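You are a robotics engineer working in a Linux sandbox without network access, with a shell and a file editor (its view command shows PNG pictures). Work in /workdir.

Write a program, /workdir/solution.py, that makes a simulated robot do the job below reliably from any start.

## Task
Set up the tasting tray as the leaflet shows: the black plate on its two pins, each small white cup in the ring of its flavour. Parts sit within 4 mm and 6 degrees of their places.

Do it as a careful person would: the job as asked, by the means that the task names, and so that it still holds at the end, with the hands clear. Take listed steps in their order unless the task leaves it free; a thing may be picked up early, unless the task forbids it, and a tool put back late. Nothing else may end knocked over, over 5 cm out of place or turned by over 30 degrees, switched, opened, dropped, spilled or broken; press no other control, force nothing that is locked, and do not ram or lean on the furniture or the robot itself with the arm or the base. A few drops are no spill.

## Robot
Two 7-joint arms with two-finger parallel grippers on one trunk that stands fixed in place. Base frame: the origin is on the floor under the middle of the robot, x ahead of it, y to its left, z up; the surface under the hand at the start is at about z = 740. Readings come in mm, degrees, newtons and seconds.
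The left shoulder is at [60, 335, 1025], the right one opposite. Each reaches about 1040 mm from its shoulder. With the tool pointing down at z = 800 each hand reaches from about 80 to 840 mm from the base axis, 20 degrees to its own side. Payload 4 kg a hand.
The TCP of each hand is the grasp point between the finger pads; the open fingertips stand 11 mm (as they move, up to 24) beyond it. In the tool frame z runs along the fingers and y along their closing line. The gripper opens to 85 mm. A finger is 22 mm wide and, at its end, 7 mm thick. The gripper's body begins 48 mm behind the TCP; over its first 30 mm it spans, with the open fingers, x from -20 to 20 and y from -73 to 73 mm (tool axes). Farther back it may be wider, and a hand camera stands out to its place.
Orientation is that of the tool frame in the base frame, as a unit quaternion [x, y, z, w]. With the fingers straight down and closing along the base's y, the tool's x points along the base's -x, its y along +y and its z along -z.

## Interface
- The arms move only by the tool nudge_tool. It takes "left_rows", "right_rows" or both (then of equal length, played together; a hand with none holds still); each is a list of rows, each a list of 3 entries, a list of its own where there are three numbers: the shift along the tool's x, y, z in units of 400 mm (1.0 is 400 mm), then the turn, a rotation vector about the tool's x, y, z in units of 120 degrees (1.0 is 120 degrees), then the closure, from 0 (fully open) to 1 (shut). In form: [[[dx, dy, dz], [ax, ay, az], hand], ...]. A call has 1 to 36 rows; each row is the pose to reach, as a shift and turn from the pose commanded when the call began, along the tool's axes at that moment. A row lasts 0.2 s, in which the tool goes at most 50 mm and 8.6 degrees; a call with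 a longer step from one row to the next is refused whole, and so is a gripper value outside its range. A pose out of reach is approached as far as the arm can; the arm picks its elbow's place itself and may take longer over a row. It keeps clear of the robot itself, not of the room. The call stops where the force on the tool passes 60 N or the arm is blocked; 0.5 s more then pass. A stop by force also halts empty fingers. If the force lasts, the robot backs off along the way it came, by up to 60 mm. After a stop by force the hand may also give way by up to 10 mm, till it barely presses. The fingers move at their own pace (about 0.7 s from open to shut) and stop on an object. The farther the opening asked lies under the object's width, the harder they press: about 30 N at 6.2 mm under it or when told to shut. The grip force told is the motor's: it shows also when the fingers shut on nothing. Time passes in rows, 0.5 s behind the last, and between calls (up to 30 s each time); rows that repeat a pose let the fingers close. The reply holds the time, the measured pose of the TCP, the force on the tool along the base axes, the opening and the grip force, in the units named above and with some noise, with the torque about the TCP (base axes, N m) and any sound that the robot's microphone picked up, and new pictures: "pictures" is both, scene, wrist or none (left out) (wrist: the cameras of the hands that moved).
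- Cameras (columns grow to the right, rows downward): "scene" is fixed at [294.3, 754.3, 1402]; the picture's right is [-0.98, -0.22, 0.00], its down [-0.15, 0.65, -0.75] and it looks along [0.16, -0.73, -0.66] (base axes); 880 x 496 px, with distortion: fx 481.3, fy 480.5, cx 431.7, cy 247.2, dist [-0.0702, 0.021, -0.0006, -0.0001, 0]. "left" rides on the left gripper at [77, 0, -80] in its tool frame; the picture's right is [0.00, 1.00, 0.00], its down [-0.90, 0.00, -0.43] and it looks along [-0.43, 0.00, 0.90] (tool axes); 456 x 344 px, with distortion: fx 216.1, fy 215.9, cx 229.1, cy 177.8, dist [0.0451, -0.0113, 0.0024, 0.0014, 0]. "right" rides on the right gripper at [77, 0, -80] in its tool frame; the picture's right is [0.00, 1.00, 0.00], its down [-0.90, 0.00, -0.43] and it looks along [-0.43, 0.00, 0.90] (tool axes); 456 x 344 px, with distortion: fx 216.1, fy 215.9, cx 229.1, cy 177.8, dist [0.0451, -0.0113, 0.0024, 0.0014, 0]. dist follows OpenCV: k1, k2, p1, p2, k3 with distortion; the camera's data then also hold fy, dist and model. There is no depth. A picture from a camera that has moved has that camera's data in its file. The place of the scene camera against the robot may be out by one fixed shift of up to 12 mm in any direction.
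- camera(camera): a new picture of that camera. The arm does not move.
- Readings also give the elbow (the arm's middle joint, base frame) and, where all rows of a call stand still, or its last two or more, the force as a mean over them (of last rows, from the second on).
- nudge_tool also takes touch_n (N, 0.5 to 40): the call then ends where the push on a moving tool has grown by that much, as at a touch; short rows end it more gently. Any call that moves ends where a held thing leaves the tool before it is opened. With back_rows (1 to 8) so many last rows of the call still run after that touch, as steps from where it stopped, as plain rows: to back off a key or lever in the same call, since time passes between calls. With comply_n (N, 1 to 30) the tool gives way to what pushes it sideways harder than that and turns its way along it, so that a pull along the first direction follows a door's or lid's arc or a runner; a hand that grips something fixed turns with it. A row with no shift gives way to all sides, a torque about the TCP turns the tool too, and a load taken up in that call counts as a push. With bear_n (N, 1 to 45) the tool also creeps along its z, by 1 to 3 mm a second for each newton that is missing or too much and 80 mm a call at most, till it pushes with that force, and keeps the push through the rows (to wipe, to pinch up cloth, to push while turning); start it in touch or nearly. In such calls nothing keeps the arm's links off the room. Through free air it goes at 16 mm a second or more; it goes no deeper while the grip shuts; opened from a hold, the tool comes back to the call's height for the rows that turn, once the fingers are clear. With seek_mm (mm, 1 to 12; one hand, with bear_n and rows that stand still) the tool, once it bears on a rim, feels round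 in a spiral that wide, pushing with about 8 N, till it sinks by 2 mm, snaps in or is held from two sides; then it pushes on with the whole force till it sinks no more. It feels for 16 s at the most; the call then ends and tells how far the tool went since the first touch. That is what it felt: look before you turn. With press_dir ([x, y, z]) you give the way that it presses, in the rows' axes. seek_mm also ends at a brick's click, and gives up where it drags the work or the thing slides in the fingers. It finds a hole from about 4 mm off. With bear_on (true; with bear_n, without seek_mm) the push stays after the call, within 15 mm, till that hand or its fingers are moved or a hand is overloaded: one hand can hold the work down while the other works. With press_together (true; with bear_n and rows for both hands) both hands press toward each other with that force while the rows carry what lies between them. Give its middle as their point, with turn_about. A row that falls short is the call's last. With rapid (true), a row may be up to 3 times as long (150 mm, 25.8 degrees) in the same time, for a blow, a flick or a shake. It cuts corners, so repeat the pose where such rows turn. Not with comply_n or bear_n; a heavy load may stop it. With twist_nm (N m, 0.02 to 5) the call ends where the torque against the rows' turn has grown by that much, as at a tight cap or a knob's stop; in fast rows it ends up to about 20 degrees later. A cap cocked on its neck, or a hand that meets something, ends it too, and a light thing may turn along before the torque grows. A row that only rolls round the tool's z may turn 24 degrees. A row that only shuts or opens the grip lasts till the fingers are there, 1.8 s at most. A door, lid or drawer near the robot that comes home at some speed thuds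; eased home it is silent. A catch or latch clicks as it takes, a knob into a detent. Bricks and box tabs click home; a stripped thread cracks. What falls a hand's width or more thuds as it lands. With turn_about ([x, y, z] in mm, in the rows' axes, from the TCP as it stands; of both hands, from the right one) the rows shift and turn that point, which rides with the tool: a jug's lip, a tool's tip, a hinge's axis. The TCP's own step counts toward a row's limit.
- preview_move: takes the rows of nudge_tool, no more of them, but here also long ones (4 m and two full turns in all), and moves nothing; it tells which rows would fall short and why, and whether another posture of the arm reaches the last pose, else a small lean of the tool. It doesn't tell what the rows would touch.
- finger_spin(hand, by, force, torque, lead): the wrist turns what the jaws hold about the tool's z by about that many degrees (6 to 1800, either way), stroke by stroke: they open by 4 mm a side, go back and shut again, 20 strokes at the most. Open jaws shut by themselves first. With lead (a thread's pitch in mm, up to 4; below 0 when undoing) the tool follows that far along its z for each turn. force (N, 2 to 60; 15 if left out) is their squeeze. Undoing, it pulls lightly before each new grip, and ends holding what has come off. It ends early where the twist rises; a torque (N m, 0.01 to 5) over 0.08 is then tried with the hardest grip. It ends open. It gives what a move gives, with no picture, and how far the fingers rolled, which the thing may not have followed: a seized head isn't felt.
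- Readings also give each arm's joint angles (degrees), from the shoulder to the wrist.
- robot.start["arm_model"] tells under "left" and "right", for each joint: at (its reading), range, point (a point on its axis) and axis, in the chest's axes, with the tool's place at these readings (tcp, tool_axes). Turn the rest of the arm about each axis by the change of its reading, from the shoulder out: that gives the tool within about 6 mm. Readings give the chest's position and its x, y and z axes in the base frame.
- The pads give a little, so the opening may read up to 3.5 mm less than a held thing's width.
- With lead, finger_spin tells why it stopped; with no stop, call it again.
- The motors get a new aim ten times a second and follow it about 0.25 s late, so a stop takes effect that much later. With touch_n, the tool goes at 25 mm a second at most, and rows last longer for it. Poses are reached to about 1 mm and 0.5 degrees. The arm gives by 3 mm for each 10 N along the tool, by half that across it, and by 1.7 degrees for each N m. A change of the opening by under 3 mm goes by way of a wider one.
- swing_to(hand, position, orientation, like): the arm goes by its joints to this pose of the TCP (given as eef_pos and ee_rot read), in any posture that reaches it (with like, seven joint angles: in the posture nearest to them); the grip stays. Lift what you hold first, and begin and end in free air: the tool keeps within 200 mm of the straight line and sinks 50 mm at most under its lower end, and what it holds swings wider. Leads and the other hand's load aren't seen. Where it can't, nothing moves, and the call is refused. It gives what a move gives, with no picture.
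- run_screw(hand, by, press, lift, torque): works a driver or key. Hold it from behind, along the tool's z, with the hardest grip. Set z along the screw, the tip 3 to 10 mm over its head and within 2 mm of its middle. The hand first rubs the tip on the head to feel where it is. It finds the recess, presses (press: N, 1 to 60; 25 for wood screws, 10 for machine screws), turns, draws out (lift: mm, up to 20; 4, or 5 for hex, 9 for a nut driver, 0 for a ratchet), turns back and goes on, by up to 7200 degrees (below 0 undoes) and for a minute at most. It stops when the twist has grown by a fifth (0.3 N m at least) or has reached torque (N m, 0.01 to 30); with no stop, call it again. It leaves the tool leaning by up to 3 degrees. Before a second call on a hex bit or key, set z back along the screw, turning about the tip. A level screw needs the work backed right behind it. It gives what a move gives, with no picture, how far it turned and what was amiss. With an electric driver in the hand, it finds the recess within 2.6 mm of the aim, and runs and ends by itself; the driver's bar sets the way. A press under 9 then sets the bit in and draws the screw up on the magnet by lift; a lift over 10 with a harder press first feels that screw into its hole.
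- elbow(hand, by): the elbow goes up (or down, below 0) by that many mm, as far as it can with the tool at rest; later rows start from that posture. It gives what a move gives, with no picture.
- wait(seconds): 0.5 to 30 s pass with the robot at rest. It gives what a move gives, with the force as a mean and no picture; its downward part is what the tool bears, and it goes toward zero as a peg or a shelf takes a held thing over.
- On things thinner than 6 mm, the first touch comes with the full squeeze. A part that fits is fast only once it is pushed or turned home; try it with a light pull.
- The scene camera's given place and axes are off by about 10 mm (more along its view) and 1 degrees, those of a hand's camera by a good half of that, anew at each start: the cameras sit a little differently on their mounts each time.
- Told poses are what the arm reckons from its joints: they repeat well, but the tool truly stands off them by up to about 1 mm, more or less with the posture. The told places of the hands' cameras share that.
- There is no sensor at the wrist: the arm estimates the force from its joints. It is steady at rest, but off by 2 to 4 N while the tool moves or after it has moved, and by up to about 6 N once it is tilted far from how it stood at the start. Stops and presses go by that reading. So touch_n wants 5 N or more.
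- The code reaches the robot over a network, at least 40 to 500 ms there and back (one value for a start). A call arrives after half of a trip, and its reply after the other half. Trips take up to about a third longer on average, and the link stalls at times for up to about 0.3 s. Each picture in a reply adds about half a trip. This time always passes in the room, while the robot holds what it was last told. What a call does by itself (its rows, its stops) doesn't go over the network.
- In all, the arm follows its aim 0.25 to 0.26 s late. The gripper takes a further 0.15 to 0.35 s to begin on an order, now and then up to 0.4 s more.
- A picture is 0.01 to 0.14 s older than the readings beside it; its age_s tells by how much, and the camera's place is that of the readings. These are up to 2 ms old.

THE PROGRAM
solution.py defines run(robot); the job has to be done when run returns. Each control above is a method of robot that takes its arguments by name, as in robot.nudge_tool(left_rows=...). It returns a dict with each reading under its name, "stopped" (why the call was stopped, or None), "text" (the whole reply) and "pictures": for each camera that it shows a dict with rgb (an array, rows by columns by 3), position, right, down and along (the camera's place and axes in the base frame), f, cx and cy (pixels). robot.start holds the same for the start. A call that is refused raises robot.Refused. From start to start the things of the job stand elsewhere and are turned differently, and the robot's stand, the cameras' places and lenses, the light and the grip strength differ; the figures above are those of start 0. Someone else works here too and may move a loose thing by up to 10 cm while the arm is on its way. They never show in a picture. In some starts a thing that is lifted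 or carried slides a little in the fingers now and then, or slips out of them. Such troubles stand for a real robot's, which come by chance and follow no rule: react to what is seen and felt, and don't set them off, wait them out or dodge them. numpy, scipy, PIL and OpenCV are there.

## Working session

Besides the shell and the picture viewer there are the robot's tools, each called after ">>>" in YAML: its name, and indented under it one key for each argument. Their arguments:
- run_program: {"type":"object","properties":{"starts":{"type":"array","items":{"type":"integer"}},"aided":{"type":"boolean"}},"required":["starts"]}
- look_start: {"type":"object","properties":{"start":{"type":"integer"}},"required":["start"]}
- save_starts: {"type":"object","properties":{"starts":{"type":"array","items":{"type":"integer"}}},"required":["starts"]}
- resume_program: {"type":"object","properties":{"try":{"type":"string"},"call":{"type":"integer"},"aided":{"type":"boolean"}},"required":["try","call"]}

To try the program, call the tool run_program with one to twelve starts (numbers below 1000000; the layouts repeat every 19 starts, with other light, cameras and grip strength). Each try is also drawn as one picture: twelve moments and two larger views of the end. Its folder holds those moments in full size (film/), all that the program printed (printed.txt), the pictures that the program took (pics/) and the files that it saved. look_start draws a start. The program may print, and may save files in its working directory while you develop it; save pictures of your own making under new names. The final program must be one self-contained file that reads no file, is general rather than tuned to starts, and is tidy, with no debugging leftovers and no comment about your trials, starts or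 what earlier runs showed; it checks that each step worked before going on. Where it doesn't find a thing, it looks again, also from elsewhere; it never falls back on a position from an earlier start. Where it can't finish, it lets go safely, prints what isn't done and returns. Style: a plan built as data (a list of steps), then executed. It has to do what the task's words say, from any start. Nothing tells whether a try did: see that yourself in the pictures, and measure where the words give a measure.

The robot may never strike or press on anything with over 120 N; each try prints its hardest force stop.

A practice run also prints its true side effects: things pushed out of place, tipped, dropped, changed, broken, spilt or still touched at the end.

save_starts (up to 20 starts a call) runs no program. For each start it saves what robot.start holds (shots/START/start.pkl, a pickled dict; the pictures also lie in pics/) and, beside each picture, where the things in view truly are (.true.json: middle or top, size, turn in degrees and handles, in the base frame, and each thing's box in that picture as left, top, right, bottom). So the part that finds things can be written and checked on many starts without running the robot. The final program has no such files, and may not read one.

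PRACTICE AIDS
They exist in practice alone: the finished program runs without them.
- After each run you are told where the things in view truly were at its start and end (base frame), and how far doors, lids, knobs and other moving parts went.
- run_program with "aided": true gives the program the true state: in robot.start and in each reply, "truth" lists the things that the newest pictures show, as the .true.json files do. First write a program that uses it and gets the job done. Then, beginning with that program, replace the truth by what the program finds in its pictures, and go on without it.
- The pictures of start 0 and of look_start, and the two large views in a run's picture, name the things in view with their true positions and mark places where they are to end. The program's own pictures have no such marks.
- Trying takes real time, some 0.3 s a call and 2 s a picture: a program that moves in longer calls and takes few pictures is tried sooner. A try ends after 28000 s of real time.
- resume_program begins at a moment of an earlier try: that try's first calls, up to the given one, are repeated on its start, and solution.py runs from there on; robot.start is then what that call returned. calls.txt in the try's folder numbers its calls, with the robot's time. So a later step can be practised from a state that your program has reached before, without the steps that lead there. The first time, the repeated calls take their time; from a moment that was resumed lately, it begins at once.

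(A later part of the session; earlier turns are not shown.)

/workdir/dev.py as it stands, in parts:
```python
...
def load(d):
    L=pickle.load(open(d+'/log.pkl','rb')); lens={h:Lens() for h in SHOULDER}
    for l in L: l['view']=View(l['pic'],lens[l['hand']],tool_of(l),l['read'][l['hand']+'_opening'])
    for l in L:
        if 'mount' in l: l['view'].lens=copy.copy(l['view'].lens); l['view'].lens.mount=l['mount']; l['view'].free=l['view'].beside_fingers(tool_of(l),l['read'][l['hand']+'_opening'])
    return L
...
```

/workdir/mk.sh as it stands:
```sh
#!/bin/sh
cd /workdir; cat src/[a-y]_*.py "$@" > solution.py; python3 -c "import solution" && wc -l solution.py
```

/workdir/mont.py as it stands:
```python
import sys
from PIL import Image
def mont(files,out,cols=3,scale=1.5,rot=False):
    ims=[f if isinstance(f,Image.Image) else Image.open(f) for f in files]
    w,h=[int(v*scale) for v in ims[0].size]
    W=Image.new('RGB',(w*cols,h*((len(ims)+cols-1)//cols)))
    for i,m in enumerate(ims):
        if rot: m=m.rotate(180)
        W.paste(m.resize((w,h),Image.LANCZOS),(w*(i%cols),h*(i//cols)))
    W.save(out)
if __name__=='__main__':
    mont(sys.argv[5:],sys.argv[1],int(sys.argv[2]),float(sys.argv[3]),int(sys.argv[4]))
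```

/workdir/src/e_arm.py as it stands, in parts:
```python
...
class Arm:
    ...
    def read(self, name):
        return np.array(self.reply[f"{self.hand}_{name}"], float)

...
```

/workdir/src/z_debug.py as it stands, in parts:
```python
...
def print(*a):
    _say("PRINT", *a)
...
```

```bash
cd /workdir && cat src/e_arm.py src/f_job.py; cat src/z_debug.py
```

```text
# ---------------------------------------------------------------- the arms

class Arm:
    """One arm with its gripper and its camera."""

    def __init__(self, robot, hand):
        self.robot, self.hand = robot, hand
        self.reply = robot.start
        self.asked = self.ajar = FULL_OPEN
        self.lens = Lens()
        self.rest_pose = tool_pose(REST[hand], 180, 12)

    def read(self, name):
        return np.array(self.reply[f"{self.hand}_{name}"], float)

    @property
    def tool(self):
        return frame(self.read("eef_pos"), Rotation.from_quat(self.read("ee_rot")).as_rotvec(degrees=True))

    @property
    def holds(self):
        return self.read("grasp_force") > 1 and self.read("opening") > KNOB_R

    def picture(self):
        shot = self.robot.camera(camera=self.hand)["pictures"][self.hand]
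        return View(shot, self.lens, self.tool, float(self.read("opening")))

    def wait(self, seconds):
        self.reply = self.robot.wait(seconds=seconds)

    def play(self, poses, last_opening=None, **options):
        """Goes through the poses, one row each; returns why the arm was stopped, if it was."""
        openings = [self.asked] * len(poses)
        if last_opening is not None:
            self.asked = openings[-1] = last_opening
        rows = [[(step[:3, 3] / 400).tolist(), (turn_of(step) / 120).tolist(), 1 - opening / FULL_OPEN]
                for step, opening in zip(np.linalg.inv(self.tool) @ poses, openings)]
        self.reply = self.robot.nudge_tool(**{f"{self.hand}_rows": rows}, **options)
        return self.reply["stopped"]

    def way(self, start, goal, pace):
        """A straight way in steps of that length; the hand turns the way round that its wrist allows."""
        twist = -SIDE[self.hand] * self.read("joint angles")[6]
        swing = posture(self.hand, goal)[2] - twist + wrap(easy_yaw(self.hand, goal[:, 3]) - easy_yaw(self.hand, start[:, 3]))
        swing += wrap(yaw_of(goal) - yaw_of(start) - swing)
        rest = turn_of(np.linalg.inv(nudged(start, np.r_[0, 0, 0, 0, 0, swing])) @ goal)
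        shift = goal[:3, 3] - start[:3, 3]
        count = int(max(np.linalg.norm(shift) / pace, (abs(swing) + np.linalg.norm(rest)) / min(7, pace / 4))) + 1
        return [nudged(start, share * np.r_[shift, 0, 0, swing]) @ frame(rotation=share * rest)
                for share in np.arange(1, count + 1) / count]

    def move(self, goal, pace=40, within=3.0):
        """Moves straight through free air, and makes sure that the tool has arrived."""
        for _ in range(5):
            if miss(self.tool, goal) < within:
                return
            way = [within_reach(self.hand, pose) for pose in self.way(self.tool, goal, pace)[:-1]]
            stopped = self.play((way + [goal, goal])[:22])
            if stopped:
                raise Trouble(f"the {self.hand} arm was stopped: {stopped}")
        if miss(self.tool, goal) > 3 * within + 2:
            raise Trouble(f"the {self.hand} arm does not reach its aim")

    def travel(self, goal, load=HAND, above=TRAVEL_Z, pace=40):
        """Goes up, across with the hand and its load above that height, and down."""
        start = self.tool
        z = max(pose[2, 3] + above - lowest(pose, load) for pose in [start] + self.way(start, goal, pace))
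        for pose in (start, goal):
            self.move(raised(pose, max(0, z - pose[2, 3])), pace, within=6)
        self.move(goal, pace)

    def rise(self):
        """Lifts the empty hand clear; there the fingers have room to open."""
        self.move(raised(self.tool, max(0, TRAVEL_Z - lowest(self.tool))), 15, within=6)
        self.ajar = AJAR
        self.grip(AJAR)

    def lower(self, goal):
        """Goes down gently to the goal or a touch, and returns by how much it is still too high.

        The force reading drifts, so a touch well above the goal counts only if it comes again at once.
        """
        left = self.tool[2, 3] - goal[2, 3]
        while True:
            stopped = self.play(self.way(self.tool, goal, 4) + [goal], touch_n=7)
            before, left = left, self.tool[2, 3] - goal[2, 3]
            if not stopped or "force" not in stopped or left < 3 or before - left < 3:
                return left

    def grip(self, opening):
        if opening != self.asked:
            self.play([self.tool], opening)

    def pinch(self, opening):
        """Closes on a soft thing without crushing it.

        While a call lasts, the gripper presses on toward the opening asked as the wall gives way. So the
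        fingers close during a small dip that the faintest touch ends, and settle once the call is over.
        If it ends before they have a hold on the wall, they open and try again with more of a head start.
        """
        tool = self.tool
        for start, dip in [(AJAR, (1, -2))] * 2 + [(start, (1,)) for start in (76, 76, 71, 71, 66, 66, 62, 62, 62, 62)]:
            self.grip(min(start, self.ajar))
            self.play([tool, raised(tool, 4), raised(tool, 4)])
            self.play([raised(tool, height) for height in dip], opening, touch_n=0.5)
            if self.read("opening") < opening + 4.1:
                break
        self.wait(1)

    def swing_to_rest(self):
        self.reply = self.robot.swing_to(hand=self.hand, position=list(REST[self.hand]), like=[0, 20, 0, 85, 0, 65, 0],
                                         orientation=Rotation.from_matrix(self.rest_pose[:3, :3]).as_quat().tolist())


# ---------------------------------------------------------------- the job

# Where the hands go to look over the table (hand, x, y, lean); the far ones only if a part is missing.
OVERVIEWS = [("right", 460, -170, 12), ("right", 640, -170, 12), ("left", 460, 350, 12), ("left", 640, 350, 12)]
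FAR_OVERVIEWS = [("left", 520, 600, 12), ("left", 760, 480, 25), ("left", 740, 140, 25), ("left", 440, 80, 12),
                 ("right", 740, -60, 25), ("right", 740, -380, 25), ("right", 460, -430, 12)]
OVERVIEW_Z = 1080

# Openings asked of the gripper: firm enough to carry a cup and too light to dent it.
CUP_GRIP = {"chocolate": 51.5, "strawberry": 49.7, "green tea": 49.7, "mango": 49.7}
# A step is given up after so many rounds, or when the same trouble has come so many times.
ROUNDS, REPEATS = 20, 7


class Job:
    """What is known of the parts, and the steps. A step returns True once it sees its work done."""

    def __init__(self, robot):
        self.robot = robot
        self.arms = {hand: Arm(robot, hand) for hand in SIDE}
        self.arm = self.arms["right"]
        self.known = {}
        self.sure = set()
        self.tried = Counter()
        self.taken_from = None
        self.troubled = False

    def carry_out(self, step):
        """Repeats the step until it sees its work done; returns whether it did."""
        troubles = []
        for _ in range(ROUNDS):
            try:
                if self.troubled:
                    self.let_go()
                    if len(troubles) % 3 == 0:
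                        self.start_afresh()
                if step.action(self, *step.arguments):
                    return True
            except (Trouble, self.robot.Refused) as trouble:
                print(f"{step.title}: {trouble}")
                self.troubled = True
                troubles.append(str(trouble))
                if troubles.count(str(trouble)) == REPEATS:
                    break
        return False

    def use(self, hand):
        """One arm works at a time; the other one waits aside."""
        if hand != self.arm.hand:
            self.arm.travel(self.arm.rest_pose)
            self.arm = self.arms[hand]
        return self.arm

    # ---- looking

    def look_at(self, pose, hand, twist=0):
        self.use(hand).travel(vantage(hand, pose[:3, 3], twist))
        return self.arm.picture()

    def past_cups(self, view):
        return view.behind([carry(self.known[name], 1.08 * BODIES[name]) for name in RINGS if name in self.known])

    def note(self, view, names):
        """Notes where the view shows these parts; returns the names of those that it does."""
        seen = set()
        for name in names:
            if name == "board":
                found = find_board(view)
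            elif name == "plate":
                bare = self.past_cups(view)
                found = name in self.sure and follow(bare, name, self.known[name]) or find_plate(bare)
            else:
                found = find_cup(view, name, self.known.get("plate"))
            if found:
                seen.add(name)
                if name not in self.sure or apart(found.pose, self.known[name]) > 10:
                    self.known[name] = found.pose
                    self.sure.discard(name)
        return seen

    def survey(self, *wanted):
        """Looks over the table, and from further places as long as a wanted part is missing."""
        views, missing = [], set(wanted)
        for hand, x, y, lean in sorted(OVERVIEWS, key=lambda place: place[0] != self.arm.hand) + FAR_OVERVIEWS:
            if missing or len(views) < len(OVERVIEWS):
                self.use(hand).travel(tool_pose((x, y, OVERVIEW_Z), 180, lean))
                views.append(self.arm.picture())
                missing -= self.note(views[-1], [*RINGS, *(missing - set(RINGS))])
        if missing:
            raise Trouble(f"not found: {', '.join(sorted(missing))}")
        return views

    def locate(self, name):
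        """The pose of the part, from a close look; it is searched for if it is not where it was last seen."""
        for searched in (False, True, True):
            if name in self.sure:
                break
            if searched or name not in self.known:
                self.survey(name)
            for _ in range(3):
                last = self.known[name]
                hand = min(SIDE, key=lambda hand: apart(last, frame(SHOULDER[hand])) - 150 * (hand == self.arm.hand)
                           + 1000 * (not self.arms[hand].lens.calibrated))
                if name not in self.note(self.look_at(last, hand), ["plate", *RINGS]):
                    break
                if apart(last, self.known[name]) < 60:
                    self.sure.add(name)
                    break
        if name not in self.sure:
            raise Trouble(f"the {name} cannot be made out from close by")
        return self.known[name]

    def measure_board(self):
        """The pose of the board, with x toward its thick pin."""
        if "board" not in self.sure:
            if "board" not in self.known:
                self.survey("board")
            last = self.known.pop("board")
            views = [self.look_at(last, "left", twist) for twist in (-45, 0, 45)]
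            self.note(views[-1], ["board"])
            found = fit(views, BOARD, self.known.get("board", last), ON_LEVEL)
            if found.support < 0.75 or apart(found.pose, last) > 40:
                raise Trouble("the board is not where it was")
            self.known["board"] = facing_thick_pin(views, found.pose)
            self.sure.add("board")
        return self.known["board"]

    # ---- handling

    def close_on(self, name):
        arm = self.arm
        if name in RINGS:
            arm.pinch(CUP_GRIP[name])
        else:
            arm.grip(0)
        if not arm.holds or abs(arm.read("opening") - CUP_GRIP.get(name, 2 * KNOB_R)) > 6:
            raise Trouble("the fingers missed it")

    def take(self, name, grasp):
        """Grips the part; returns its pose in the tool's frame."""
        arm, tool = self.arm, grasp.tool
        held = np.linalg.inv(tool) @ grasp.part
        self.sure.discard(name)
        arm.asked = arm.ajar = grasp.opening
        arm.travel(raised(tool, HOVER))
        for height, leeway in ((HOVER, 10), (0, 4)):
            view = arm.picture()
            found = follow(view, name, tool @ held)
            if not found or apart(found.pose, tool @ held) > leeway:
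                raise Trouble("it has moved")
            tool = found.pose @ np.linalg.inv(held)
            arm.move(raised(tool, height), 10, within=1.0)
            if height and arm.lower(tool) > 3:
                raise Trouble("the hand met something on its way down")
        self.close_on(name)
        self.taken_from = arm.tool
        return np.linalg.inv(arm.tool) @ found.pose

    def check_hold(self, name, held):
        """A new picture, and the pose in the tool's frame that the part has in it."""
        view, tool = self.arm.picture(), self.arm.tool
        found = find_held(view, name, tool @ held, tool, self.arm.read("opening"))
        if not found or not self.arm.holds:
            raise Trouble("it is no longer safely in the fingers")
        self.known[name] = found.pose
        return view, np.linalg.inv(tool) @ found.pose

    def check_seat(self, name, view, seat):
        """The part's place, as the view past the held part shows it."""
        base = "plate" if name in RINGS else "board"
        if name in RINGS:
            found = follow(self.past_cups(view), base, self.known[base])
        else:
            holes = [carry(self.known[name], circle(HOLE_R - 3, PLATE_TOP / 2, 24, middle)) for middle in RINGS.values()]
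            view = self.past_cups(view).behind([carry(self.known[name], 1.02 * BODIES[name])], holes)
            found = best_of([fit([view], BOARD, self.known[base], (0.5, 0.5, 0.01, 0.01, 0.01, 0.1), (5, 3, 2))], 0.6, 60)
        if not found:
            self.sure.discard(base)
            raise Trouble(f"the {base} is not where it was")
        return found.pose @ np.linalg.inv(self.known[base]) @ seat

    def give(self, name, held, trip):
        """Carries the part to the trip's end and sets it down there."""
        arm, seat = self.arm, trip.give.part
        floor, above = floor_around(self.known, name, seat), carrying_height(self.known, name, trip)

        def high(tool):
            return raised(tool, max(0, above - lowest(tool @ held, BODIES[name])))

        arm.move(out_from_under(self.known, name) @ arm.tool, 5)
        arm.move(high(arm.tool), 15)
        _, held = self.check_hold(name, held)
        over = high(seat @ np.linalg.inv(held))
        arm.travel(short_of(over, name) if trip.final else over, np.vstack([HAND, carry(held, BODIES[name])]), above, 25)
        view, held = self.check_hold(name, held)
        if trip.final:
            seat = self.check_seat(name, view, seat)
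        arm.move(high(seat @ np.linalg.inv(held)), 15)
        entry = (38 if name in RINGS else 22) if trip.final else 12
        for _ in range(3):
            before = held
            arm.move(raised(seat @ np.linalg.inv(held), entry), 10, within=0.7)
            _, held = self.check_hold(name, held)
            if miss(held, before) < 1:
                break
        if arm.lower(clear_of(floor - 1, raised(seat @ np.linalg.inv(held), -1))) > 6:
            raise Trouble("it does not go down into its place")
        self.known[name] = seat
        self.release()

    def release(self):
        self.arm.grip(self.arm.ajar)
        self.taken_from = None
        self.arm.rise()

    def let_go(self):
        """Puts what the hand still holds back where it was taken from, and lifts the hand clear."""
        arm = self.arm
        arm.wait(0.5)
        if self.taken_from is not None and arm.holds:
            arm.travel(raised(self.taken_from, 110), above=TRAVEL_Z + 50, pace=25)
            arm.lower(self.taken_from)
        self.release()
        self.troubled = False

    def start_afresh(self):
        """Brings the arm back to its first posture, and trusts no earlier look."""
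        self.withdraw()
        self.arm.swing_to_rest()
        self.sure.clear()

    def make_room(self, name):
        """Pushes a tipped cup that no hand can take into the open, or else moves its nearest neighbour aside."""
        push = best_push(self.known, name)
        if not push:
            near = [(apart(pose, self.known[name]), other) for other, pose in self.known.items()
                    if other in RINGS and pose[2, 3] < TABLE_Z + 5 and apart(pose, self.known[name]) < 140]
            if not near:
                raise Trouble("no finger can get at it where it is")
            self.locate(min(near)[1])
            return self.bring_toward(min(near)[1], None)
        arm = self.use(push.hand)
        self.sure.discard(name)
        arm.asked = arm.ajar = NEARLY_SHUT
        arm.travel(raised(push.start, HOVER))
        if arm.lower(push.start) < 3:
            arm.play(arm.way(arm.tool, push.end, 4), touch_n=10)
        arm.rise()

    def bring_toward(self, name, place):
        """Brings the part to its place if one trip can, else to a free spot from which that is easier."""
        pose = self.known[name]
        takes = grasps(self.known, name, pose, TIPPED_LEANS if tilt_of(pose) > 30 else LEANS)
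        takes = {hold: grasp._replace(cost=grasp.cost + self.tried[name, hold] ** 2 / 2)
                 for hold, grasp in takes.items() if self.arms[hold[0]].lens.calibrated}
        if not takes and name in RINGS and tilt_of(pose) > 30:
            return self.make_room(name)
        gives = {} if place is None else grasps(self.known, name, place, LEANS)
        trip = best_trip(takes, gives, True)
        if not trip:
            spots = free_spots(self.survey(), 60 if name in RINGS else 150, pose[:2, 3])
            trip = trip_by_way(self.known, name, takes, gives, spots[:40 if name in RINGS else 10])
        self.tried[name, trip.hold] += 1
        self.use(trip.hold[0])
        self.give(name, self.take(name, trip.take), trip)

    # ---- steps

    def clear_view(self):
        for arm in self.arms.values():
            arm.swing_to_rest()
        return all(miss(arm.tool, arm.rest_pose) < 20 for arm in self.arms.values())

    def find_parts(self):
        return bool(self.survey("board", "plate"))

    def calibrate(self, hand, z):
        """Learns how the hand's camera sits from three views of the plate, which lies level at that height."""
        if "plate" not in self.known:
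            self.survey("plate")
        last = self.known.pop("plate")
        self.sure.discard("plate")
        views = [self.look_at(last, hand, twist) for twist in (-90, 0, 90)]
        for view in views:
            self.note(view, ["plate"])
        if "plate" in self.known:
            guess = flat(self.known["plate"][:2, 3], yaw_of(self.known["plate"]), z)
            self.known["plate"] = fit(views, PLATE, guess, ON_LEVEL, (18, 14, 10, 7, 4, 2.5, 2), with_mount=True).pose
        if self.arm.lens.calibrated:
            self.sure.add("plate")
        return self.arm.lens.calibrated

    def seat_plate(self):
        plate = self.locate("plate")
        if abs(plate[2, 3] - TABLE_Z - PIN_SEAT) < 3 and tilt_of(plate) < 2.5:
            self.known["plate"] = flat(plate[:2, 3], yaw_of(plate), TABLE_Z + PIN_SEAT)
            return True
        hides_board = "board" not in self.sure and plate[2, 3] > TABLE_Z + 6
        self.bring_toward("plate", None if hides_board else raised(self.measure_board(), PIN_SEAT))
        return False

    def seat_cup(self, flavour):
        cup = self.locate(flavour)
        plate = self.locate("plate")
        self.known["plate"] = flat(plate[:2, 3], yaw_of(plate), TABLE_Z + PIN_SEAT)
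        self.known["board"] = flat(plate[:2, 3], yaw_of(plate))
        ring = ring_of(self.known["plate"], flavour)
        if sits_in(cup, ring):
            return True
        self.bring_toward(flavour, ring)
        return False

    def check_tray(self):
        self.sure.clear()
        return all(self.seat_cup(flavour) for flavour in RINGS)

    def withdraw(self):
        self.arm.travel(self.arm.rest_pose)
        return True


Step = namedtuple("Step", "title action arguments", defaults=[()])

PLAN = [
    Step("move both arms aside", Job.clear_view),
    Step("find the board and the plate", Job.find_parts),
    Step("calibrate the left camera", Job.calibrate, ("left", TABLE_Z)),
    Step("put the plate on its pins", Job.seat_plate),
    Step("calibrate the right camera", Job.calibrate, ("right", TABLE_Z + PIN_SEAT)),
    *(Step(f"put the {flavour} cup in its ring", Job.seat_cup, (flavour,)) for flavour in RINGS),
    Step("check the tray", Job.check_tray),
    Step("take the hands away", Job.withdraw),
]


def run(robot):
    job = Job(robot)
    undone = list(itertools.dropwhile(job.carry_out, PLAN))
    if undone and job.carry_out(undone[-1]):
        undone.pop()
    print("Not done: " + "; ".join(step.title for step in undone) if undone else "The tray is set.")


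# ======== practice hooks
import pickle, time as _time, traceback, builtins
np.set_printoptions(precision=1, suppress=True, linewidth=200)
_LOG, _OUT, _J = [], open("out.txt", "w"), {}
_NAMES = {'board': 'wooden tasting board', 'plate': 'black ring plate', **{k: 'small white %s cup' % k for k in RINGS}}
def _say(*a):
    _OUT.write(" ".join(str(x) for x in a) + "\n"); _OUT.flush()
def print(*a):
    _say("PRINT", *a)
def _p(T): return "%s y%.0f t%.1f" % (T[:3, 3], wrap(yaw_of(T)), tilt_of(T))
_calls = [0]
def _picture(self):
    r = self.robot.camera(camera=self.hand); _calls[0] += 1
    shot = r["pictures"][self.hand]
    tag = [f.name for f in traceback.extract_stack()][-3:-1]
    truth = {t['name']: t for t in (r.get('truth') or [])}
    _J['truth'] = truth
    _LOG.append(dict(tag="/".join(tag), hand=self.hand, pic=shot, truth=truth, mount=self.lens.mount, known=dict(_J['job'].known),
                     read={k: v for k, v in self.reply.items() if k not in ('pictures', 'arm_model', 'truth')}))
    _say(" pic", len(_LOG) - 1, "/".join(tag), self.hand[0], "T%.0f" % self.reply['time'])
    return View(shot, self.lens, self.tool, float(self.read("opening")))
Arm.picture = _picture
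def _err(name, pose):
    t = _J.get('truth', {}).get(_NAMES[name])
    if not t: return ""
    h = {'board': 27, 'plate': 21}.get(name, 41)
    return "err %s yaw %.1f truetilt %s" % (carry(pose, (0, 0, h)) - t['centre'], wrap(yaw_of(pose) - t['yaw']) * (name not in RINGS), t.get('tilt'))
def _wrap(owner, name, show):
    old = owner[name] if isinstance(owner, dict) else getattr(owner, name)
    def new(*a, **k):
        r = old(*a, **k)
        s = show(r, *a, **k)
        if s: _say("  ", name, s)
        return r
    owner.__setitem__(name, new) if isinstance(owner, dict) else setattr(owner, name, new)
def _f(r, name): return "%s none" % name if r is None else "%s s%.2f l%d %s %s" % (name[:5], r.support, r.length, _p(r.pose), _err(name, r.pose))
_wrap(globals(), 'find_cup', lambda r, v, n, p: r and _f(r, n))
_wrap(globals(), 'best_push', lambda r, k, n: r and 'stage PUSH %s %s -> %s' % (r.hand, _p(r.start), _p(r.end)))
_wrap(globals(), 'find_plate', lambda r, v: r and _f(r, 'plate'))
_wrap(globals(), 'find_board', lambda r, v: r and _f(r, 'board'))
_wrap(globals(), 'follow', lambda r, v, n, p: _f(r, n) + (r and " d%.1f" % apart(r.pose, p) or ""))
_wrap(globals(), 'find_held', lambda r, v, n, e, t, o: _f(r, n) + " op%.1f f%.1f" % (o, _J['job'].arm.read('grasp_force')) + (r and " moved %s top %s" % (r.pose[:3, 3] - e[:3, 3], carry(np.linalg.inv(t) @ r.pose, (0, 0, RIM_Z if n in RINGS else KNOB_TOP))) or ""))
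_wrap(Job, 'check_seat', lambda r, j, n, v, s: "shift %s yaw %.2f" % (r[:3, 3] - s[:3, 3], wrap(yaw_of(r) - yaw_of(s))))
_wrap(Job, 'measure_board', lambda r, j: _p(r) + _err('board', r))
_wrap(Arm, 'lower', lambda r, a, g: "left %.1f side %.1f %s F%s" % (r, apart(a.tool, g), str(a.reply['stopped'])[:50], a.read('wrist_force')))
_wrap(Arm, 'grip', lambda r, a, o: o < 60 and "ask %.1f is %.1f f%.1f %s" % (o, a.read('opening'), a.read('grasp_force'), a.reply['stopped']))
_give = Job.give
def _g(j, n, held, t):
    _say("TRIP", n, t.hold, t.take.opening, "final" if t.final else "stage", "cost %.1f+%.1f" % (t.take.cost, t.give.cost), _p(t.take.tool), "->", _p(t.give.tool))
    return _give(j, n, held, t)
Job.give = _g
_play = Arm.play
def _pl(a, poses, last=None, **k):
    r = _play(a, poses, last, **k)
    if k.get('touch_n') == 0.5: _say("   dip", len(poses), "%.1f/%.1f" % (a.read('opening'), a.read('grasp_force')), "" if r else "NOSTOP")
    return r
Arm.play = _pl
_wrap(Arm, 'pinch', lambda r, a, o: "ask %.1f is %.1f f%.1f" % (o, a.read('opening'), a.read('grasp_force')))
_init = Job.__init__
def _i(j, r): _init(j, r); _J['job'] = j
Job.__init__ = _i
_run = run
def run(robot):
    t = _time.process_time()
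    try:
        _run(robot)
    except Exception:
        _say(traceback.format_exc()); raise
    finally:
        _say("END cpu %.0f" % (_time.process_time() - t), [a.lens.mount for a in _J['job'].arms.values()])
        pickle.dump(_LOG, open("log.pkl", "wb"))
```

```bash
cd /workdir && ./mk.sh && cp solution.py clean_v2.py
```

```text
1149 solution.py
```

>>> run_program:
  starts: [300,301,302,303,304,305]

```text
start 300: the program ran to its end; ended at 314 s after 176 calls; force stops 0; side effects: none; picture: runs/049_start300/film.png
truly, at the start (base frame, mm): wooden tasting board middle [453.0, 70.0, 767.0], turned -175.0 degrees; black ring plate middle [553.0, 385.0, 761.0], turned -85.0 degrees; small white chocolate cup middle [646.0, -100.0, 779.0], turned -163.0 degrees; small white strawberry cup middle [515.0, -137.0, 780.0], turned 77.0 degrees; small white green tea cup middle [640.0, 96.0, 781.0], turned 162.0 degrees; small white mango cup middle [680.0, 185.0, 782.0], turned -86.0 degrees; leaflet middle [846.0, 61.0, 873.0], turned -95.0 degrees; spoon carton middle [870.0, -310.0, 770.0], turned -96.0 degrees
truly, at the end (base frame, mm): wooden tasting board middle [453.0, 70.0, 767.0], turned -175.0 degrees; black ring plate middle [454.0, 70.0, 801.0], turned -175.0 degrees; small white chocolate cup middle [507.0, 24.0, 795.0], turned -71.0 degrees; small white strawberry cup middle [408.0, 16.0, 796.0], turned 49.0 degrees; small white green tea cup middle [499.0, 125.0, 797.0], turned 24.0 degrees; small white mango cup middle [399.0, 117.0, 798.0], turned -65.0 degrees; black draw lever middle [554.0, -810.0, 812.0], turned -90.0 degrees
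The tray is set.

start 301: the program ran to its end; ended at 373 s after 163 calls; force stops 0; side effects: none; picture: runs/049_start301/film.png
truly, at the start (base frame, mm): wooden tasting board middle [578.0, 211.0, 767.0], turned 128.0 degrees; black ring plate middle [715.0, 531.0, 761.0], turned -16.0 degrees; small white chocolate cup middle [606.0, 19.0, 779.0], turned 19.0 degrees; small white strawberry cup middle [574.0, -121.0, 780.0], turned -178.0 degrees; small white green tea cup middle [747.0, -230.0, 781.0], turned 170.0 degrees; small white mango cup middle [372.0, 0.0, 782.0], turned -64.0 degrees
truly, at the end (base frame, mm): wooden tasting board middle [578.0, 211.0, 767.0], turned 128.0 degrees; black ring plate middle [578.0, 211.0, 801.0], turned 129.0 degrees; small white chocolate cup middle [570.0, 140.0, 795.0], turned 116.0 degrees; small white strawberry cup middle [507.0, 219.0, 796.0], turned 167.0 degrees; small white green tea cup middle [649.0, 205.0, 797.0], turned -147.0 degrees; small white mango cup middle [586.0, 282.0, 798.0], turned -72.0 degrees; black draw lever middle [604.0, -760.0, 812.0], turned -90.0 degrees; steel draw valve middle [540.0, -760.0, 770.0], turned -90.0 degrees; cream draw lever middle [604.0, -820.0, 812.0], turned -90.0 degrees
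The tray is set.

start 302: the program ran to its end; ended at 361 s after 176 calls; force stops 0; side effects: none; picture: runs/049_start302/film.png
truly, at the start (base frame, mm): wooden tasting board middle [550.0, 160.0, 767.0], turned -90.0 degrees; black ring plate middle [464.0, 455.0, 761.0], turned -70.0 degrees; small white chocolate cup middle [603.0, -4.0, 779.0], turned 69.0 degrees; small white strawberry cup middle [641.0, -238.0, 780.0], turned 142.0 degrees; small white green tea cup middle [570.0, -110.0, 781.0], turned -132.0 degrees; small white mango cup middle [366.0, 99.0, 782.0], turned -51.0 degrees; leaflet middle [856.0, 188.0, 873.0], turned -90.0 degrees
truly, at the end (base frame, mm): wooden tasting board middle [550.0, 160.0, 767.0], turned -90.0 degrees; black ring plate middle [550.0, 160.0, 801.0], turned -90.0 degrees; small white chocolate cup middle [600.0, 211.0, 795.0], turned 111.0 degrees; small white strawberry cup middle [599.0, 110.0, 796.0], turned -148.0 degrees; small white green tea cup middle [499.0, 210.0, 797.0], turned -98.0 degrees; small white mango cup middle [499.0, 111.0, 798.0], turned -67.0 degrees; black draw lever middle [554.0, -760.0, 812.0], turned -90.0 degrees; steel draw valve middle [490.0, -760.0, 770.0], turned -90.0 degrees; cream draw lever middle [554.0, -820.0, 812.0], turned -90.0 degrees
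put the chocolate cup in its ring: it has moved
The tray is set.

start 303: the program ran to its end; ended at 339 s after 176 calls; force stops 0; side effects: none; picture: runs/049_start303/film.png
truly, at the start (base frame, mm): wooden tasting board middle [590.0, 144.0, 767.0], turned -10.0 degrees; black ring plate middle [719.0, 443.0, 761.0], turned 32.0 degrees; small white chocolate cup middle [491.0, -33.0, 779.0], turned -64.0 degrees; small white strawberry cup middle [607.0, -209.0, 780.0], turned -170.0 degrees; small white green tea cup middle [728.0, -154.0, 781.0], turned -17.0 degrees; small white mango cup middle [643.0, -66.0, 782.0], turned -79.0 degrees
truly, at the end (base frame, mm): wooden tasting board middle [590.0, 144.0, 767.0], turned -10.0 degrees; black ring plate middle [591.0, 145.0, 801.0], turned -10.0 degrees; small white chocolate cup middle [552.0, 203.0, 795.0], turned -45.0 degrees; small white strawberry cup middle [649.0, 185.0, 796.0], turned 119.0 degrees; small white green tea cup middle [533.0, 104.0, 797.0], turned 57.0 degrees; small white mango cup middle [631.0, 86.0, 798.0], turned -4.0 degrees
put the chocolate cup in its ring: it has moved
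The tray is set.

start 304: the program ran to its end; ended at 362 s after 192 calls; force stops 0; side effects: none; picture: runs/049_start304/film.png
truly, at the start (base frame, mm): wooden tasting board middle [419.0, 30.0, 767.0], turned -14.0 degrees; black ring plate middle [525.0, 356.0, 761.0], turned 97.0 degrees; small white chocolate cup middle [524.0, -156.0, 779.0], turned -102.0 degrees; small white strawberry cup middle [355.0, -205.0, 780.0], turned 114.0 degrees; small white green tea cup middle [631.0, -157.0, 781.0], turned 115.0 degrees; small white mango cup middle [658.0, 27.0, 782.0], turned 74.0 degrees; leaflet middle [824.0, 44.0, 873.0], turned -89.0 degrees
truly, at the end (base frame, mm): wooden tasting board middle [419.0, 30.0, 767.0], turned -14.0 degrees; black ring plate middle [419.0, 30.0, 801.0], turned -14.0 degrees; small white chocolate cup middle [383.0, 90.0, 795.0], turned 9.0 degrees; small white strawberry cup middle [479.0, 66.0, 796.0], turned 156.0 degrees; small white green tea cup middle [359.0, -5.0, 797.0], turned 162.0 degrees; small white mango cup middle [455.0, -30.0, 798.0], turned 82.0 degrees; black draw lever middle [554.0, -810.0, 812.0], turned -90.0 degrees
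put the plate on its pins: the left arm was stopped: stopped in row 14 (left hand): the held thing left the tool; the commanded pose is now the measured one
put the green tea cup in its ring: the right arm was stopped: stopped in row 8 (right hand): the held thing left the tool; the commanded pose is now the measured one
The tray is set.

start 305: the program ran to its end; ended at 386 s after 203 calls; force stops 0; side effects: none; picture: runs/049_start305/film.png
truly, at the start (base frame, mm): wooden tasting board middle [684.0, 129.0, 767.0], turned -115.0 degrees; black ring plate middle [610.0, 473.0, 761.0], turned -8.0 degrees; small white chocolate cup middle [481.0, 117.0, 779.0], turned -93.0 degrees; small white strawberry cup middle [724.0, -246.0, 780.0], turned -29.0 degrees; small white green tea cup middle [623.0, -296.0, 781.0], turned -168.0 degrees; small white mango cup middle [788.0, -119.0, 782.0], turned -151.0 degrees
truly, at the end (base frame, mm): wooden tasting board middle [684.0, 129.0, 767.0], turned -115.0 degrees; black ring plate middle [684.0, 130.0, 801.0], turned -115.0 degrees; small white chocolate cup middle [750.0, 155.0, 795.0], turned -77.0 degrees; small white strawberry cup middle [710.0, 64.0, 796.0], turned 19.0 degrees; small white green tea cup middle [660.0, 196.0, 797.0], turned 143.0 degrees; small white mango cup middle [618.0, 106.0, 798.0], turned -105.0 degrees
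put the plate on its pins: it is no longer safely in the fingers
The tray is set.
```

```bash
cd /workdir && cat exp/common.py exp/e12.py; ls exp runs/048_start198; cat runs/048_start198/printed.txt | head -30; sed -n 52,75p runs/047_start198/calls.txt | cut -c1-260; cat dev.py
```

```text
import pickle
OUT=open('out.txt','w')
def say(*a): OUT.write(' '.join(map(str,a))+'\n'); OUT.flush()
def truths(robot):
    T={t['name']:t for t in robot.start['truth']}
    for t in robot.camera(camera='scene')['truth']: T[t['name']]=t
    return T
def goto_cup(job,robot,k,depth=8,lean=10):
    c=truths(robot)['small white %s cup'%k]['centre']
    hand=min(SIDE,key=lambda h:np.linalg.norm(c-SHOULDER[h])); a=job.use(hand); a.asked=AJAR
    tool=tool_pose((c[0],c[1],TABLE_Z+RIM_Z),easy_yaw(hand,c),lean)@frame((0,0,depth))
    a.travel(raised(tool,60)); a.move(tool,15,within=1); return a,tool
def rd(a): return '%.1f/%.1f%s'%(a.read('opening'),a.read('grasp_force'),'L' if a.reply['stopped'] else '')
def run(robot):
    a=Arm(robot,'right'); a.asked=76; tool=raised(a.tool,-4)
    def s(tag): say(tag,'%.2f'%a.reply['time'],rd(a),np.round(a.tool[:3,3]-tool[:3,3],1),str(a.reply['stopped'])[:110])
    a.play([raised(tool,1),raised(tool,-2)],51.5,touch_n=0.5); s('dip')
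    a.grip(76); s('open')
    a.play([tool,raised(tool,4),raised(tool,4)]); s('up')
    a.play([raised(tool,1),raised(tool,-2)],51.5,touch_n=0.5); s('dip')
    r=robot.camera(camera='right'); say(list(r),r['text'][:200])
    r=robot.preview_move(right_rows=[[[0,0,0],[0,0,0],0.4]]); say(list(r),r['text'][:200])
    ims=[robot.camera(camera='right')['pictures']['right']['rgb'] for i in range(8)]
    pickle.dump(ims,open('ims.pkl','wb'))
    a.wait(0.5); s('wait')
    a.wait(0.5); s('wait')
exp:
c1.py
c3.py
common.py
drop.py
e1.py
e10.py
e11.py
e12.py
e2.py
e3.py
e4.py
e5.py
e6.py
e7.py
e8.py
e9.py
r1.py
res.py

runs/048_start198:
calls.txt
film
film.png
ims.pkl
out.txt
pics
printed.txt
solution.py
52 128.1 s nudge_tool
53 132.4 s nudge_tool
54 133.4 s nudge_tool
55 133.5 s camera
56 134.7 s nudge_tool
57 138.8 s nudge_tool
58 138.9 s camera
59 140.1 s nudge_tool
60 141.1 s nudge_tool
61 142.3 s nudge_tool
62 143.4 s nudge_tool
63 144.6 s nudge_tool
64 145.8 s nudge_tool
65 147.1 s nudge_tool
66 148.7 s wait
67 149.8 s wait
68 151.3 s nudge_tool
69 153.5 s nudge_tool
70 155.2 s nudge_tool
71 155.3 s camera
72 162.8 s nudge_tool
73 163.9 s nudge_tool
74 167.6 s nudge_tool
75 168.7 s nudge_tool
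import pickle,glob,os
for f in sorted(glob.glob('/workdir/src/[a-y]_*.py')): exec(compile(open(f).read(),f,'exec'))
from PIL import Image
from mont import mont
np.set_printoptions(precision=2,suppress=True,linewidth=200)
NAMES={'board':'wooden tasting board','plate':'black ring plate',**{k:'small white %s cup'%k for k in RINGS}}
def tool_of(l):
    r,h=l['read'],l['hand']; return frame(r[h+'_eef_pos'],Rotation.from_quat(r[h+'_ee_rot']).as_rotvec(degrees=True))
def load(d):
    L=pickle.load(open(d+'/log.pkl','rb')); lens={h:Lens() for h in SHOULDER}
    for l in L: l['view']=View(l['pic'],lens[l['hand']],tool_of(l),l['read'][l['hand']+'_opening'])
    for l in L:
        if 'mount' in l: l['view'].lens=copy.copy(l['view'].lens); l['view'].lens.mount=l['mount']; l['view'].free=l['view'].beside_fingers(tool_of(l),l['read'][l['hand']+'_opening'])
    return L
def sheet(ims,n):
    ims=ims+[ims[0]*0]*(-len(ims)%n); Image.fromarray(np.vstack([np.hstack(ims[i:i+n]) for i in range(0,len(ims),n)])).save('o.png')
def true(l,k):
    t=l['truth'][NAMES[k]]; return flat(t['centre'],t['yaw'],t['foot_top_z'][0])
def draw(v,items=(),scale=1,mask=True):
    im=np.clip(v.rgb*140,0,255).astype(np.uint8)
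    if mask: im[~v.free,0]=np.minimum(im[~v.free,0],195)+60
    im=cv2.resize(im,None,fx=scale,fy=scale,interpolation=cv2.INTER_CUBIC)
    for pose,pieces in items:
        for p in pieces:
            for q in outline(v,pose,p)[1]:
                x,y=np.round((q+.5)*scale-.5).astype(int)
                if 0<=x<im.shape[1] and 0<=y<im.shape[0]: im[y,x]=(255,0,0)
    return im
```

```bash
cd /workdir && cat runs/048_start198/out.txt; grep -n "dip\|pinch\|grip\|PRINT" runs/047_start198/out.txt | head -30; python3 - <<'E'
import pickle,numpy as np,cv2
from PIL import Image
ims=pickle.load(open('runs/048_start198/ims.pkl','rb'))
L=pickle.load(open('runs/047_start198/log.pkl','rb'))
i=[k for k,l in enumerate(L) if 'take' in l['tag']]
print(i)
a=[L[i[3]]['pic']['rgb'],ims[0],ims[7]]
a=[cv2.resize(np.asarray(x)[130:344,90:370],None,fx=2,fy=2,interpolation=cv2.INTER_CUBIC) for x in a]
Image.fromarray(np.hstack(a)).save('o.png')
E
```

```text
dip 143.20 70.4/2.8L [ 0.  -0.2  4.1] stopped in row 2 (right hand): the force on the tool changed by as much as was asked; the commanded pose now l
open 144.50 76.0/0.0 [ 0.  -0.1  4.1] None
up 145.80 76.0/0.0 [ 0.  -0.1  4.1] None
dip 146.80 51.2/0.6L [ 0.1 -0.2  3.5] stopped in row 2 (right hand): the force on the tool changed by as much as was asked; the commanded pose now l
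['stopped', 'text', 'taken', 'truth', 'pictures'] taken
['stopped', 'text', 'every row is in reach', 'truth', 'pictures'] every row is in reach
wait 149.90 51.2/0.1 [ 0.1 -0.2  3.5] None
wait 151.00 51.2/0.0 [ 0.1 -0.2  3.5] None
32:   grip ask 0.0 is 23.6 f44.7 None
62:   dip 2 68.4/2.1 
63:   dip 2 52.8/4.6 
64:   pinch ask 51.5 is 54.0 f0.1
65:PRINT put the chocolate cup in its ring: the fingers missed it
75:   dip 2 54.4/11.8 
76:   pinch ask 51.5 is 52.4 f24.6
80:PRINT put the chocolate cup in its ring: it is no longer safely in the fingers
90:   dip 2 51.6/0.1 
91:   pinch ask 51.5 is 51.6 f0.0
92:PRINT put the chocolate cup in its ring: the fingers missed it
106:   dip 2 51.6/0.1 
107:   pinch ask 51.5 is 51.6 f0.1
108:PRINT put the chocolate cup in its ring: the fingers missed it
118:   dip 2 51.6/0.0 
119:   pinch ask 51.5 is 51.6 f0.2
120:PRINT put the chocolate cup in its ring: the fingers missed it
130:   dip 2 51.6/0.0 
131:   pinch ask 51.5 is 51.6 f0.0
132:PRINT put the chocolate cup in its ring: the fingers missed it
146:   dip 2 75.6/0.2 
147:   dip 2 75.6/0.1 
148:   dip 1 52.0/1.8 
149:   pinch ask 51.5 is 52.0 f1.9
178:PRINT put the chocolate cup in its ring: no hand can take it where it is
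197:PRINT put the chocolate cup in its ring: no hand can take it where it is
217:PRINT put the chocolate cup in its ring: no hand can take it where it is
241:PRINT put the chocolate cup in its ring: no hand can take it where it is
261:PRINT put the chocolate cup in its ring: no hand can take it where it is
281:PRINT put the chocolate cup in its ring: no hand can take it where it is
[10, 11, 20, 21, 23, 24, 27, 28, 31, 32, 34, 35, 37, 38, 41, 42]
```

View /workdir/o.png

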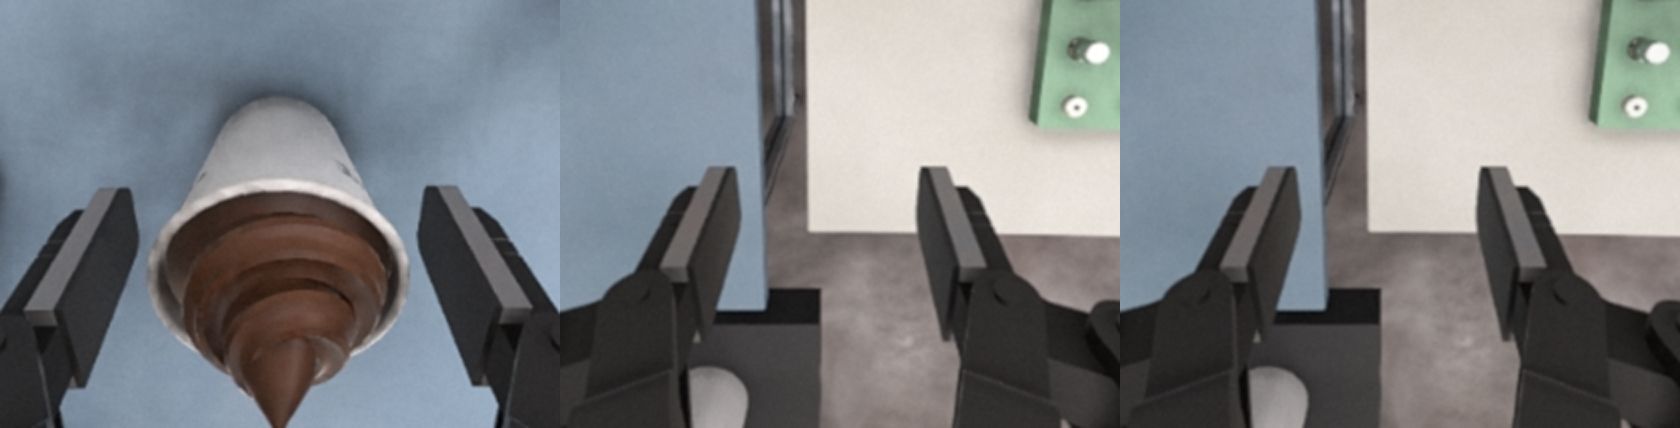

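```bash
cd /workdir && python3 - <<'E'
import glob,re
rows=[]
for d in sorted(glob.glob('runs/0[34]*_start*')):
    try: t=open(d+'/out.txt').read().split('\n')
    except: continue
    if not any('pinch ask' in l for l in t): continue
    f=[re.search(r'f([\d.]+)',l).group(1) for l in t if 'grip ask 0.0' in l]
    s=[];cur=[]
    for l in t:
        if l.startswith('   dip'): cur.append(l.split()[2]+('N' if 'NOSTOP' in l else ''))
        if 'pinch ask' in l:
            p=l.split(); s.append(('C:' if p[2]=='51.5' else '')+('+%d '%(len(cur)-1) if len(cur)>1 else '')+(cur[-1] if cur else '')+'>'+p[4]+'/'+p[5][1:]); cur=[]
    if f: rows.append((float(f[0]),d[5:],s[:6]))
for r in sorted(rows): print(r[0],r[1],' | '.join(r[2]))
E
for f in exp/e9.py exp/e10.py exp/e11.py; do echo "# $f"; cat $f; done
```

```text
21.7 040_start2 C:55.2/7.3>55.2/6.4 | 52.8/6.7>52.4/5.9 | 53.5/7.0>53.2/7.6 | +1 52.8/6.8>52.8/5.7
25.1 047_start200 C:55.2/7.8>55.2/9.3 | C:55.2/8.1>55.2/9.1 | 52.8/8.3>52.8/7.0 | +2 53.1/7.9>52.8/6.1 | 52.5/7.2>52.5/6.2 | 52.8/6.4>52.8/6.5
25.2 036_start6 C:55.1/7.9>55.1/9.3 | 54.3/10.9>52.9/7.9
25.4 040_start6 C:55.1/8.4>55.1/8.9 | C:+1 55.1/7.5>55.1/9.1 | +2 53.2/9.4>52.9/6.4 | 52.9/6.0>52.4/6.4 | 53.7/9.4>52.4/6.8 | 53.7/8.5>52.9/7.2
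25.7 047_start193 C:+1 55.2/8.7>55.2/8.4 | C:54.7/8.0>54.7/8.4 | +1 53.6/11.2>52.8/7.6
26.7 047_start203 C:54.8/6.3>54.8/7.7 | C:54.8/9.1>54.8/8.3 | C:55.2/9.8>55.2/8.3 | 53.6/10.4>52.8/7.8 | +2 53.2/6.9>52.8/7.2 | +2 53.2/9.1>52.8/6.8
28.0 047_start195 C:55.1/8.7>55.1/11.1 | 52.4/7.8>52.8/7.7 | +1 52.8/9.5>52.8/8.1 | 53.2/8.2>52.8/9.1 | 53.2/9.7>52.8/8.9 | 53.2/8.3>52.4/9.4
28.3 047_start190 C:55.2/9.8>54.3/11.5 | 52.8/6.9>52.4/9.0 | 52.8/9.1>52.4/10.0 | 53.7/9.7>52.4/9.9
28.7 040_start12 C:54.8/9.0>54.5/11.7 | +1 52.8/8.9>52.4/10.0 | 53.6/10.7>51.6/9.4 | 52.4/8.3>52.0/10.0 | 52.8/8.6>52.0/8.6 | 52.4/5.8>51.6/8.0
30.6 036_start14 C:56.0/11.8>54.4/9.5 | 52.4/7.9>52.0/10.2 | +1 53.6/11.3>52.8/11.2 | 53.6/10.3>52.0/8.4
33.3 040_start9 C:55.1/10.9>54.3/12.1
34.2 036_start7 C:54.7/13.4>54.5/12.1 | +1 52.8/8.2>52.1/10.0 | +1 52.8/6.8>52.1/10.2 | 52.3/7.5>52.3/8.6 | +1 52.3/8.5>52.3/9.3
34.7 036_start1 C:+1 55.1/11.2>54.1/11.1 | +5 54.3/13.3>51.2/0.1
34.7 040_start1 C:54.9/10.2>53.6/9.8 | C:+2 54.3/8.5>54.3/12.6 | +4 52.0/6.7>51.5/6.7 | 52.8/10.7>52.0/12.0 | +2 52.5/7.0>51.5/10.0 | +2 53.6/11.9>51.5/9.1
36.8 047_start207 C:53.6/13.8>53.6/10.8 | C:54.0/9.0>54.0/10.6 | +1 52.6/9.1>51.8/9.2 | 52.6/8.6>52.6/10.3 | 52.9/9.1>51.8/11.8 | +1 52.6/9.3>51.8/9.3
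37.7 036_start3 C:54.8/11.7>54.0/11.7 | 52.5/9.8>52.5/10.3 | 53.3/9.5>52.2/11.2 | +1 52.5/9.2>52.2/10.3
41.4 047_start205 C:54.4/12.0>54.4/10.6 | C:+1 55.0/12.7>54.7/10.2 | +1 52.8/10.7>52.5/8.6 | +1 52.8/10.3>52.8/9.2 | +2 52.8/10.5>52.5/8.3
44.1 040_start4 C:+1 54.5/13.7>54.5/11.0
44.7 047_start198 C:+1 52.8/4.6>54.0/0.1 | C:54.4/11.8>52.4/24.6 | C:51.6/0.1>51.6/0.0 | C:51.6/0.1>51.6/0.1 | C:51.6/0.0>51.6/0.2 | C:51.6/0.0>51.6/0.0
44.9 036_start107 C:54.8/13.1>54.8/11.1 | 52.5/9.6>52.5/7.7 | 53.5/15.9>52.5/9.1 | +1 52.5/8.4>52.5/7.8
# exp/e9.py
def run(robot):
    job=Job(robot); job.clear_view()
    def call(ops,poses):
        t=a.reply['time']; st=[np.linalg.inv(a.tool)@p for p in poses]
        a.reply=robot.nudge_tool(**{a.hand+'_rows':[[(s[:3,3]/400).tolist(),(turn_of(s)/120).tolist(),1-o/85.3] for s,o in zip(st,ops)]})
        return a.reply['time']-t
    for k,v in zip(('strawberry','green tea','mango'),VAR):
        a,tool=goto_cup(job,robot,k); a,tool=goto_cup(job,robot,k)
        o=[]
        for i in range(8):
            call([76]*3,[tool]*3)
            if v=='a': t=call([49.7]*12,[nudged(tool,np.r_[0,0,0,0,0,1.5*(-1)**j]) for j in range(11)]+[tool])
            if v=='b': t=call([49.7+0.12*(j%2) for j in range(1,13)],[tool]*12)
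            if v=='c': t=call([49.7+0.12*(j%2) for j in range(1,13)],[nudged(tool,np.r_[0,0,0,0,0,1.5*(-1)**j]) for j in range(11)]+[tool])
            s=rd(a)+'(%.1f)'%t
            for j in range(2): a.reply=robot.wait(seconds=0.7)
            o.append(s+'%.1f'%a.read('grasp_force'))
            if a.read('grasp_force')<1: break
        say(k[:5],v,*o); a.asked=50; a.grip(76)
VAR='abc'
# exp/e10.py
def run(robot):
    job=Job(robot); job.clear_view()
    def call(ops,poses,**kw):
        t=a.reply['time']; st=[np.linalg.inv(a.tool)@p for p in poses]
        a.reply=robot.nudge_tool(**{a.hand+'_rows':[[(s[:3,3]/400).tolist(),(turn_of(s)/120).tolist(),1-o/85.3] for s,o in zip(st,ops)]},**kw)
        return a.reply['time']-t
    for k in ('strawberry','green tea','mango'):
        for i in range(3):
            try: a,tool=goto_cup(job,robot,k)
            except Trouble as e: say(e,rd(job.arm))
        o=[]
        for n in (2,1)*4:
            call([76]*5,[tool]*3+[raised(tool,3)]*2); t=call([76,49.7][-n:],[tool,raised(tool,-3)][:n],touch_n=0.5)
            s='%d:%.1f%s'%(n,a.read('opening'),'' if a.reply['stopped'] else 'N')
            if a.read('opening')<55:
                a.reply=robot.wait(seconds=1)
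                call([49.7]*8,[raised(tool,z) for z in (3,6,9,12,9,6,3,2)]); s+='>'+rd(a)
            o.append(s)
            if a.read('grasp_force')<1 and a.read('opening')<52: break
        say(k[:5],*o); a.asked=50; a.grip(76)
# exp/e11.py
def run(robot):
    job=Job(robot); job.clear_view()
    def call(ops,poses,**kw):
        t=a.reply['time']; st=[np.linalg.inv(a.tool)@p for p in poses]
        a.reply=robot.nudge_tool(**{a.hand+'_rows':[[(s[:3,3]/400).tolist(),(turn_of(s)/120).tolist(),1-o/85.3] for s,o in zip(st,ops)]},**kw)
        return a.reply['time']-t
    for k,by,f in (('strawberry',-6,8),('green tea',-200,8),('mango',-400,6)):
        for i in range(3):
            try: a,tool=goto_cup(job,robot,k,lean=0)
            except Trouble as e: say(e,rd(job.arm))
        for n in range(3):
            call([76]*3,[a.tool]*3); a.move(tool,within=1); t=a.reply['time']
            a.reply=robot.finger_spin(hand=a.hand,by=by,force=f,lead=-0.1)
            say(k,rd(a),'%.1f'%(a.reply['time']-t),np.round(a.tool[:3,3]-tool[:3,3],1),[l for l in a.reply['text'].split('\n') if not l.startswith(('left_','right_','chest','time'))], a.reply['stopped'])
            if a.read('opening')<56:
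                T=a.tool; call([49.7]*8,[raised(T,z) for z in (3,6,9,12,9,6,3,0)]); say(' >',rd(a))
        a.asked=50; a.grip(76)
```

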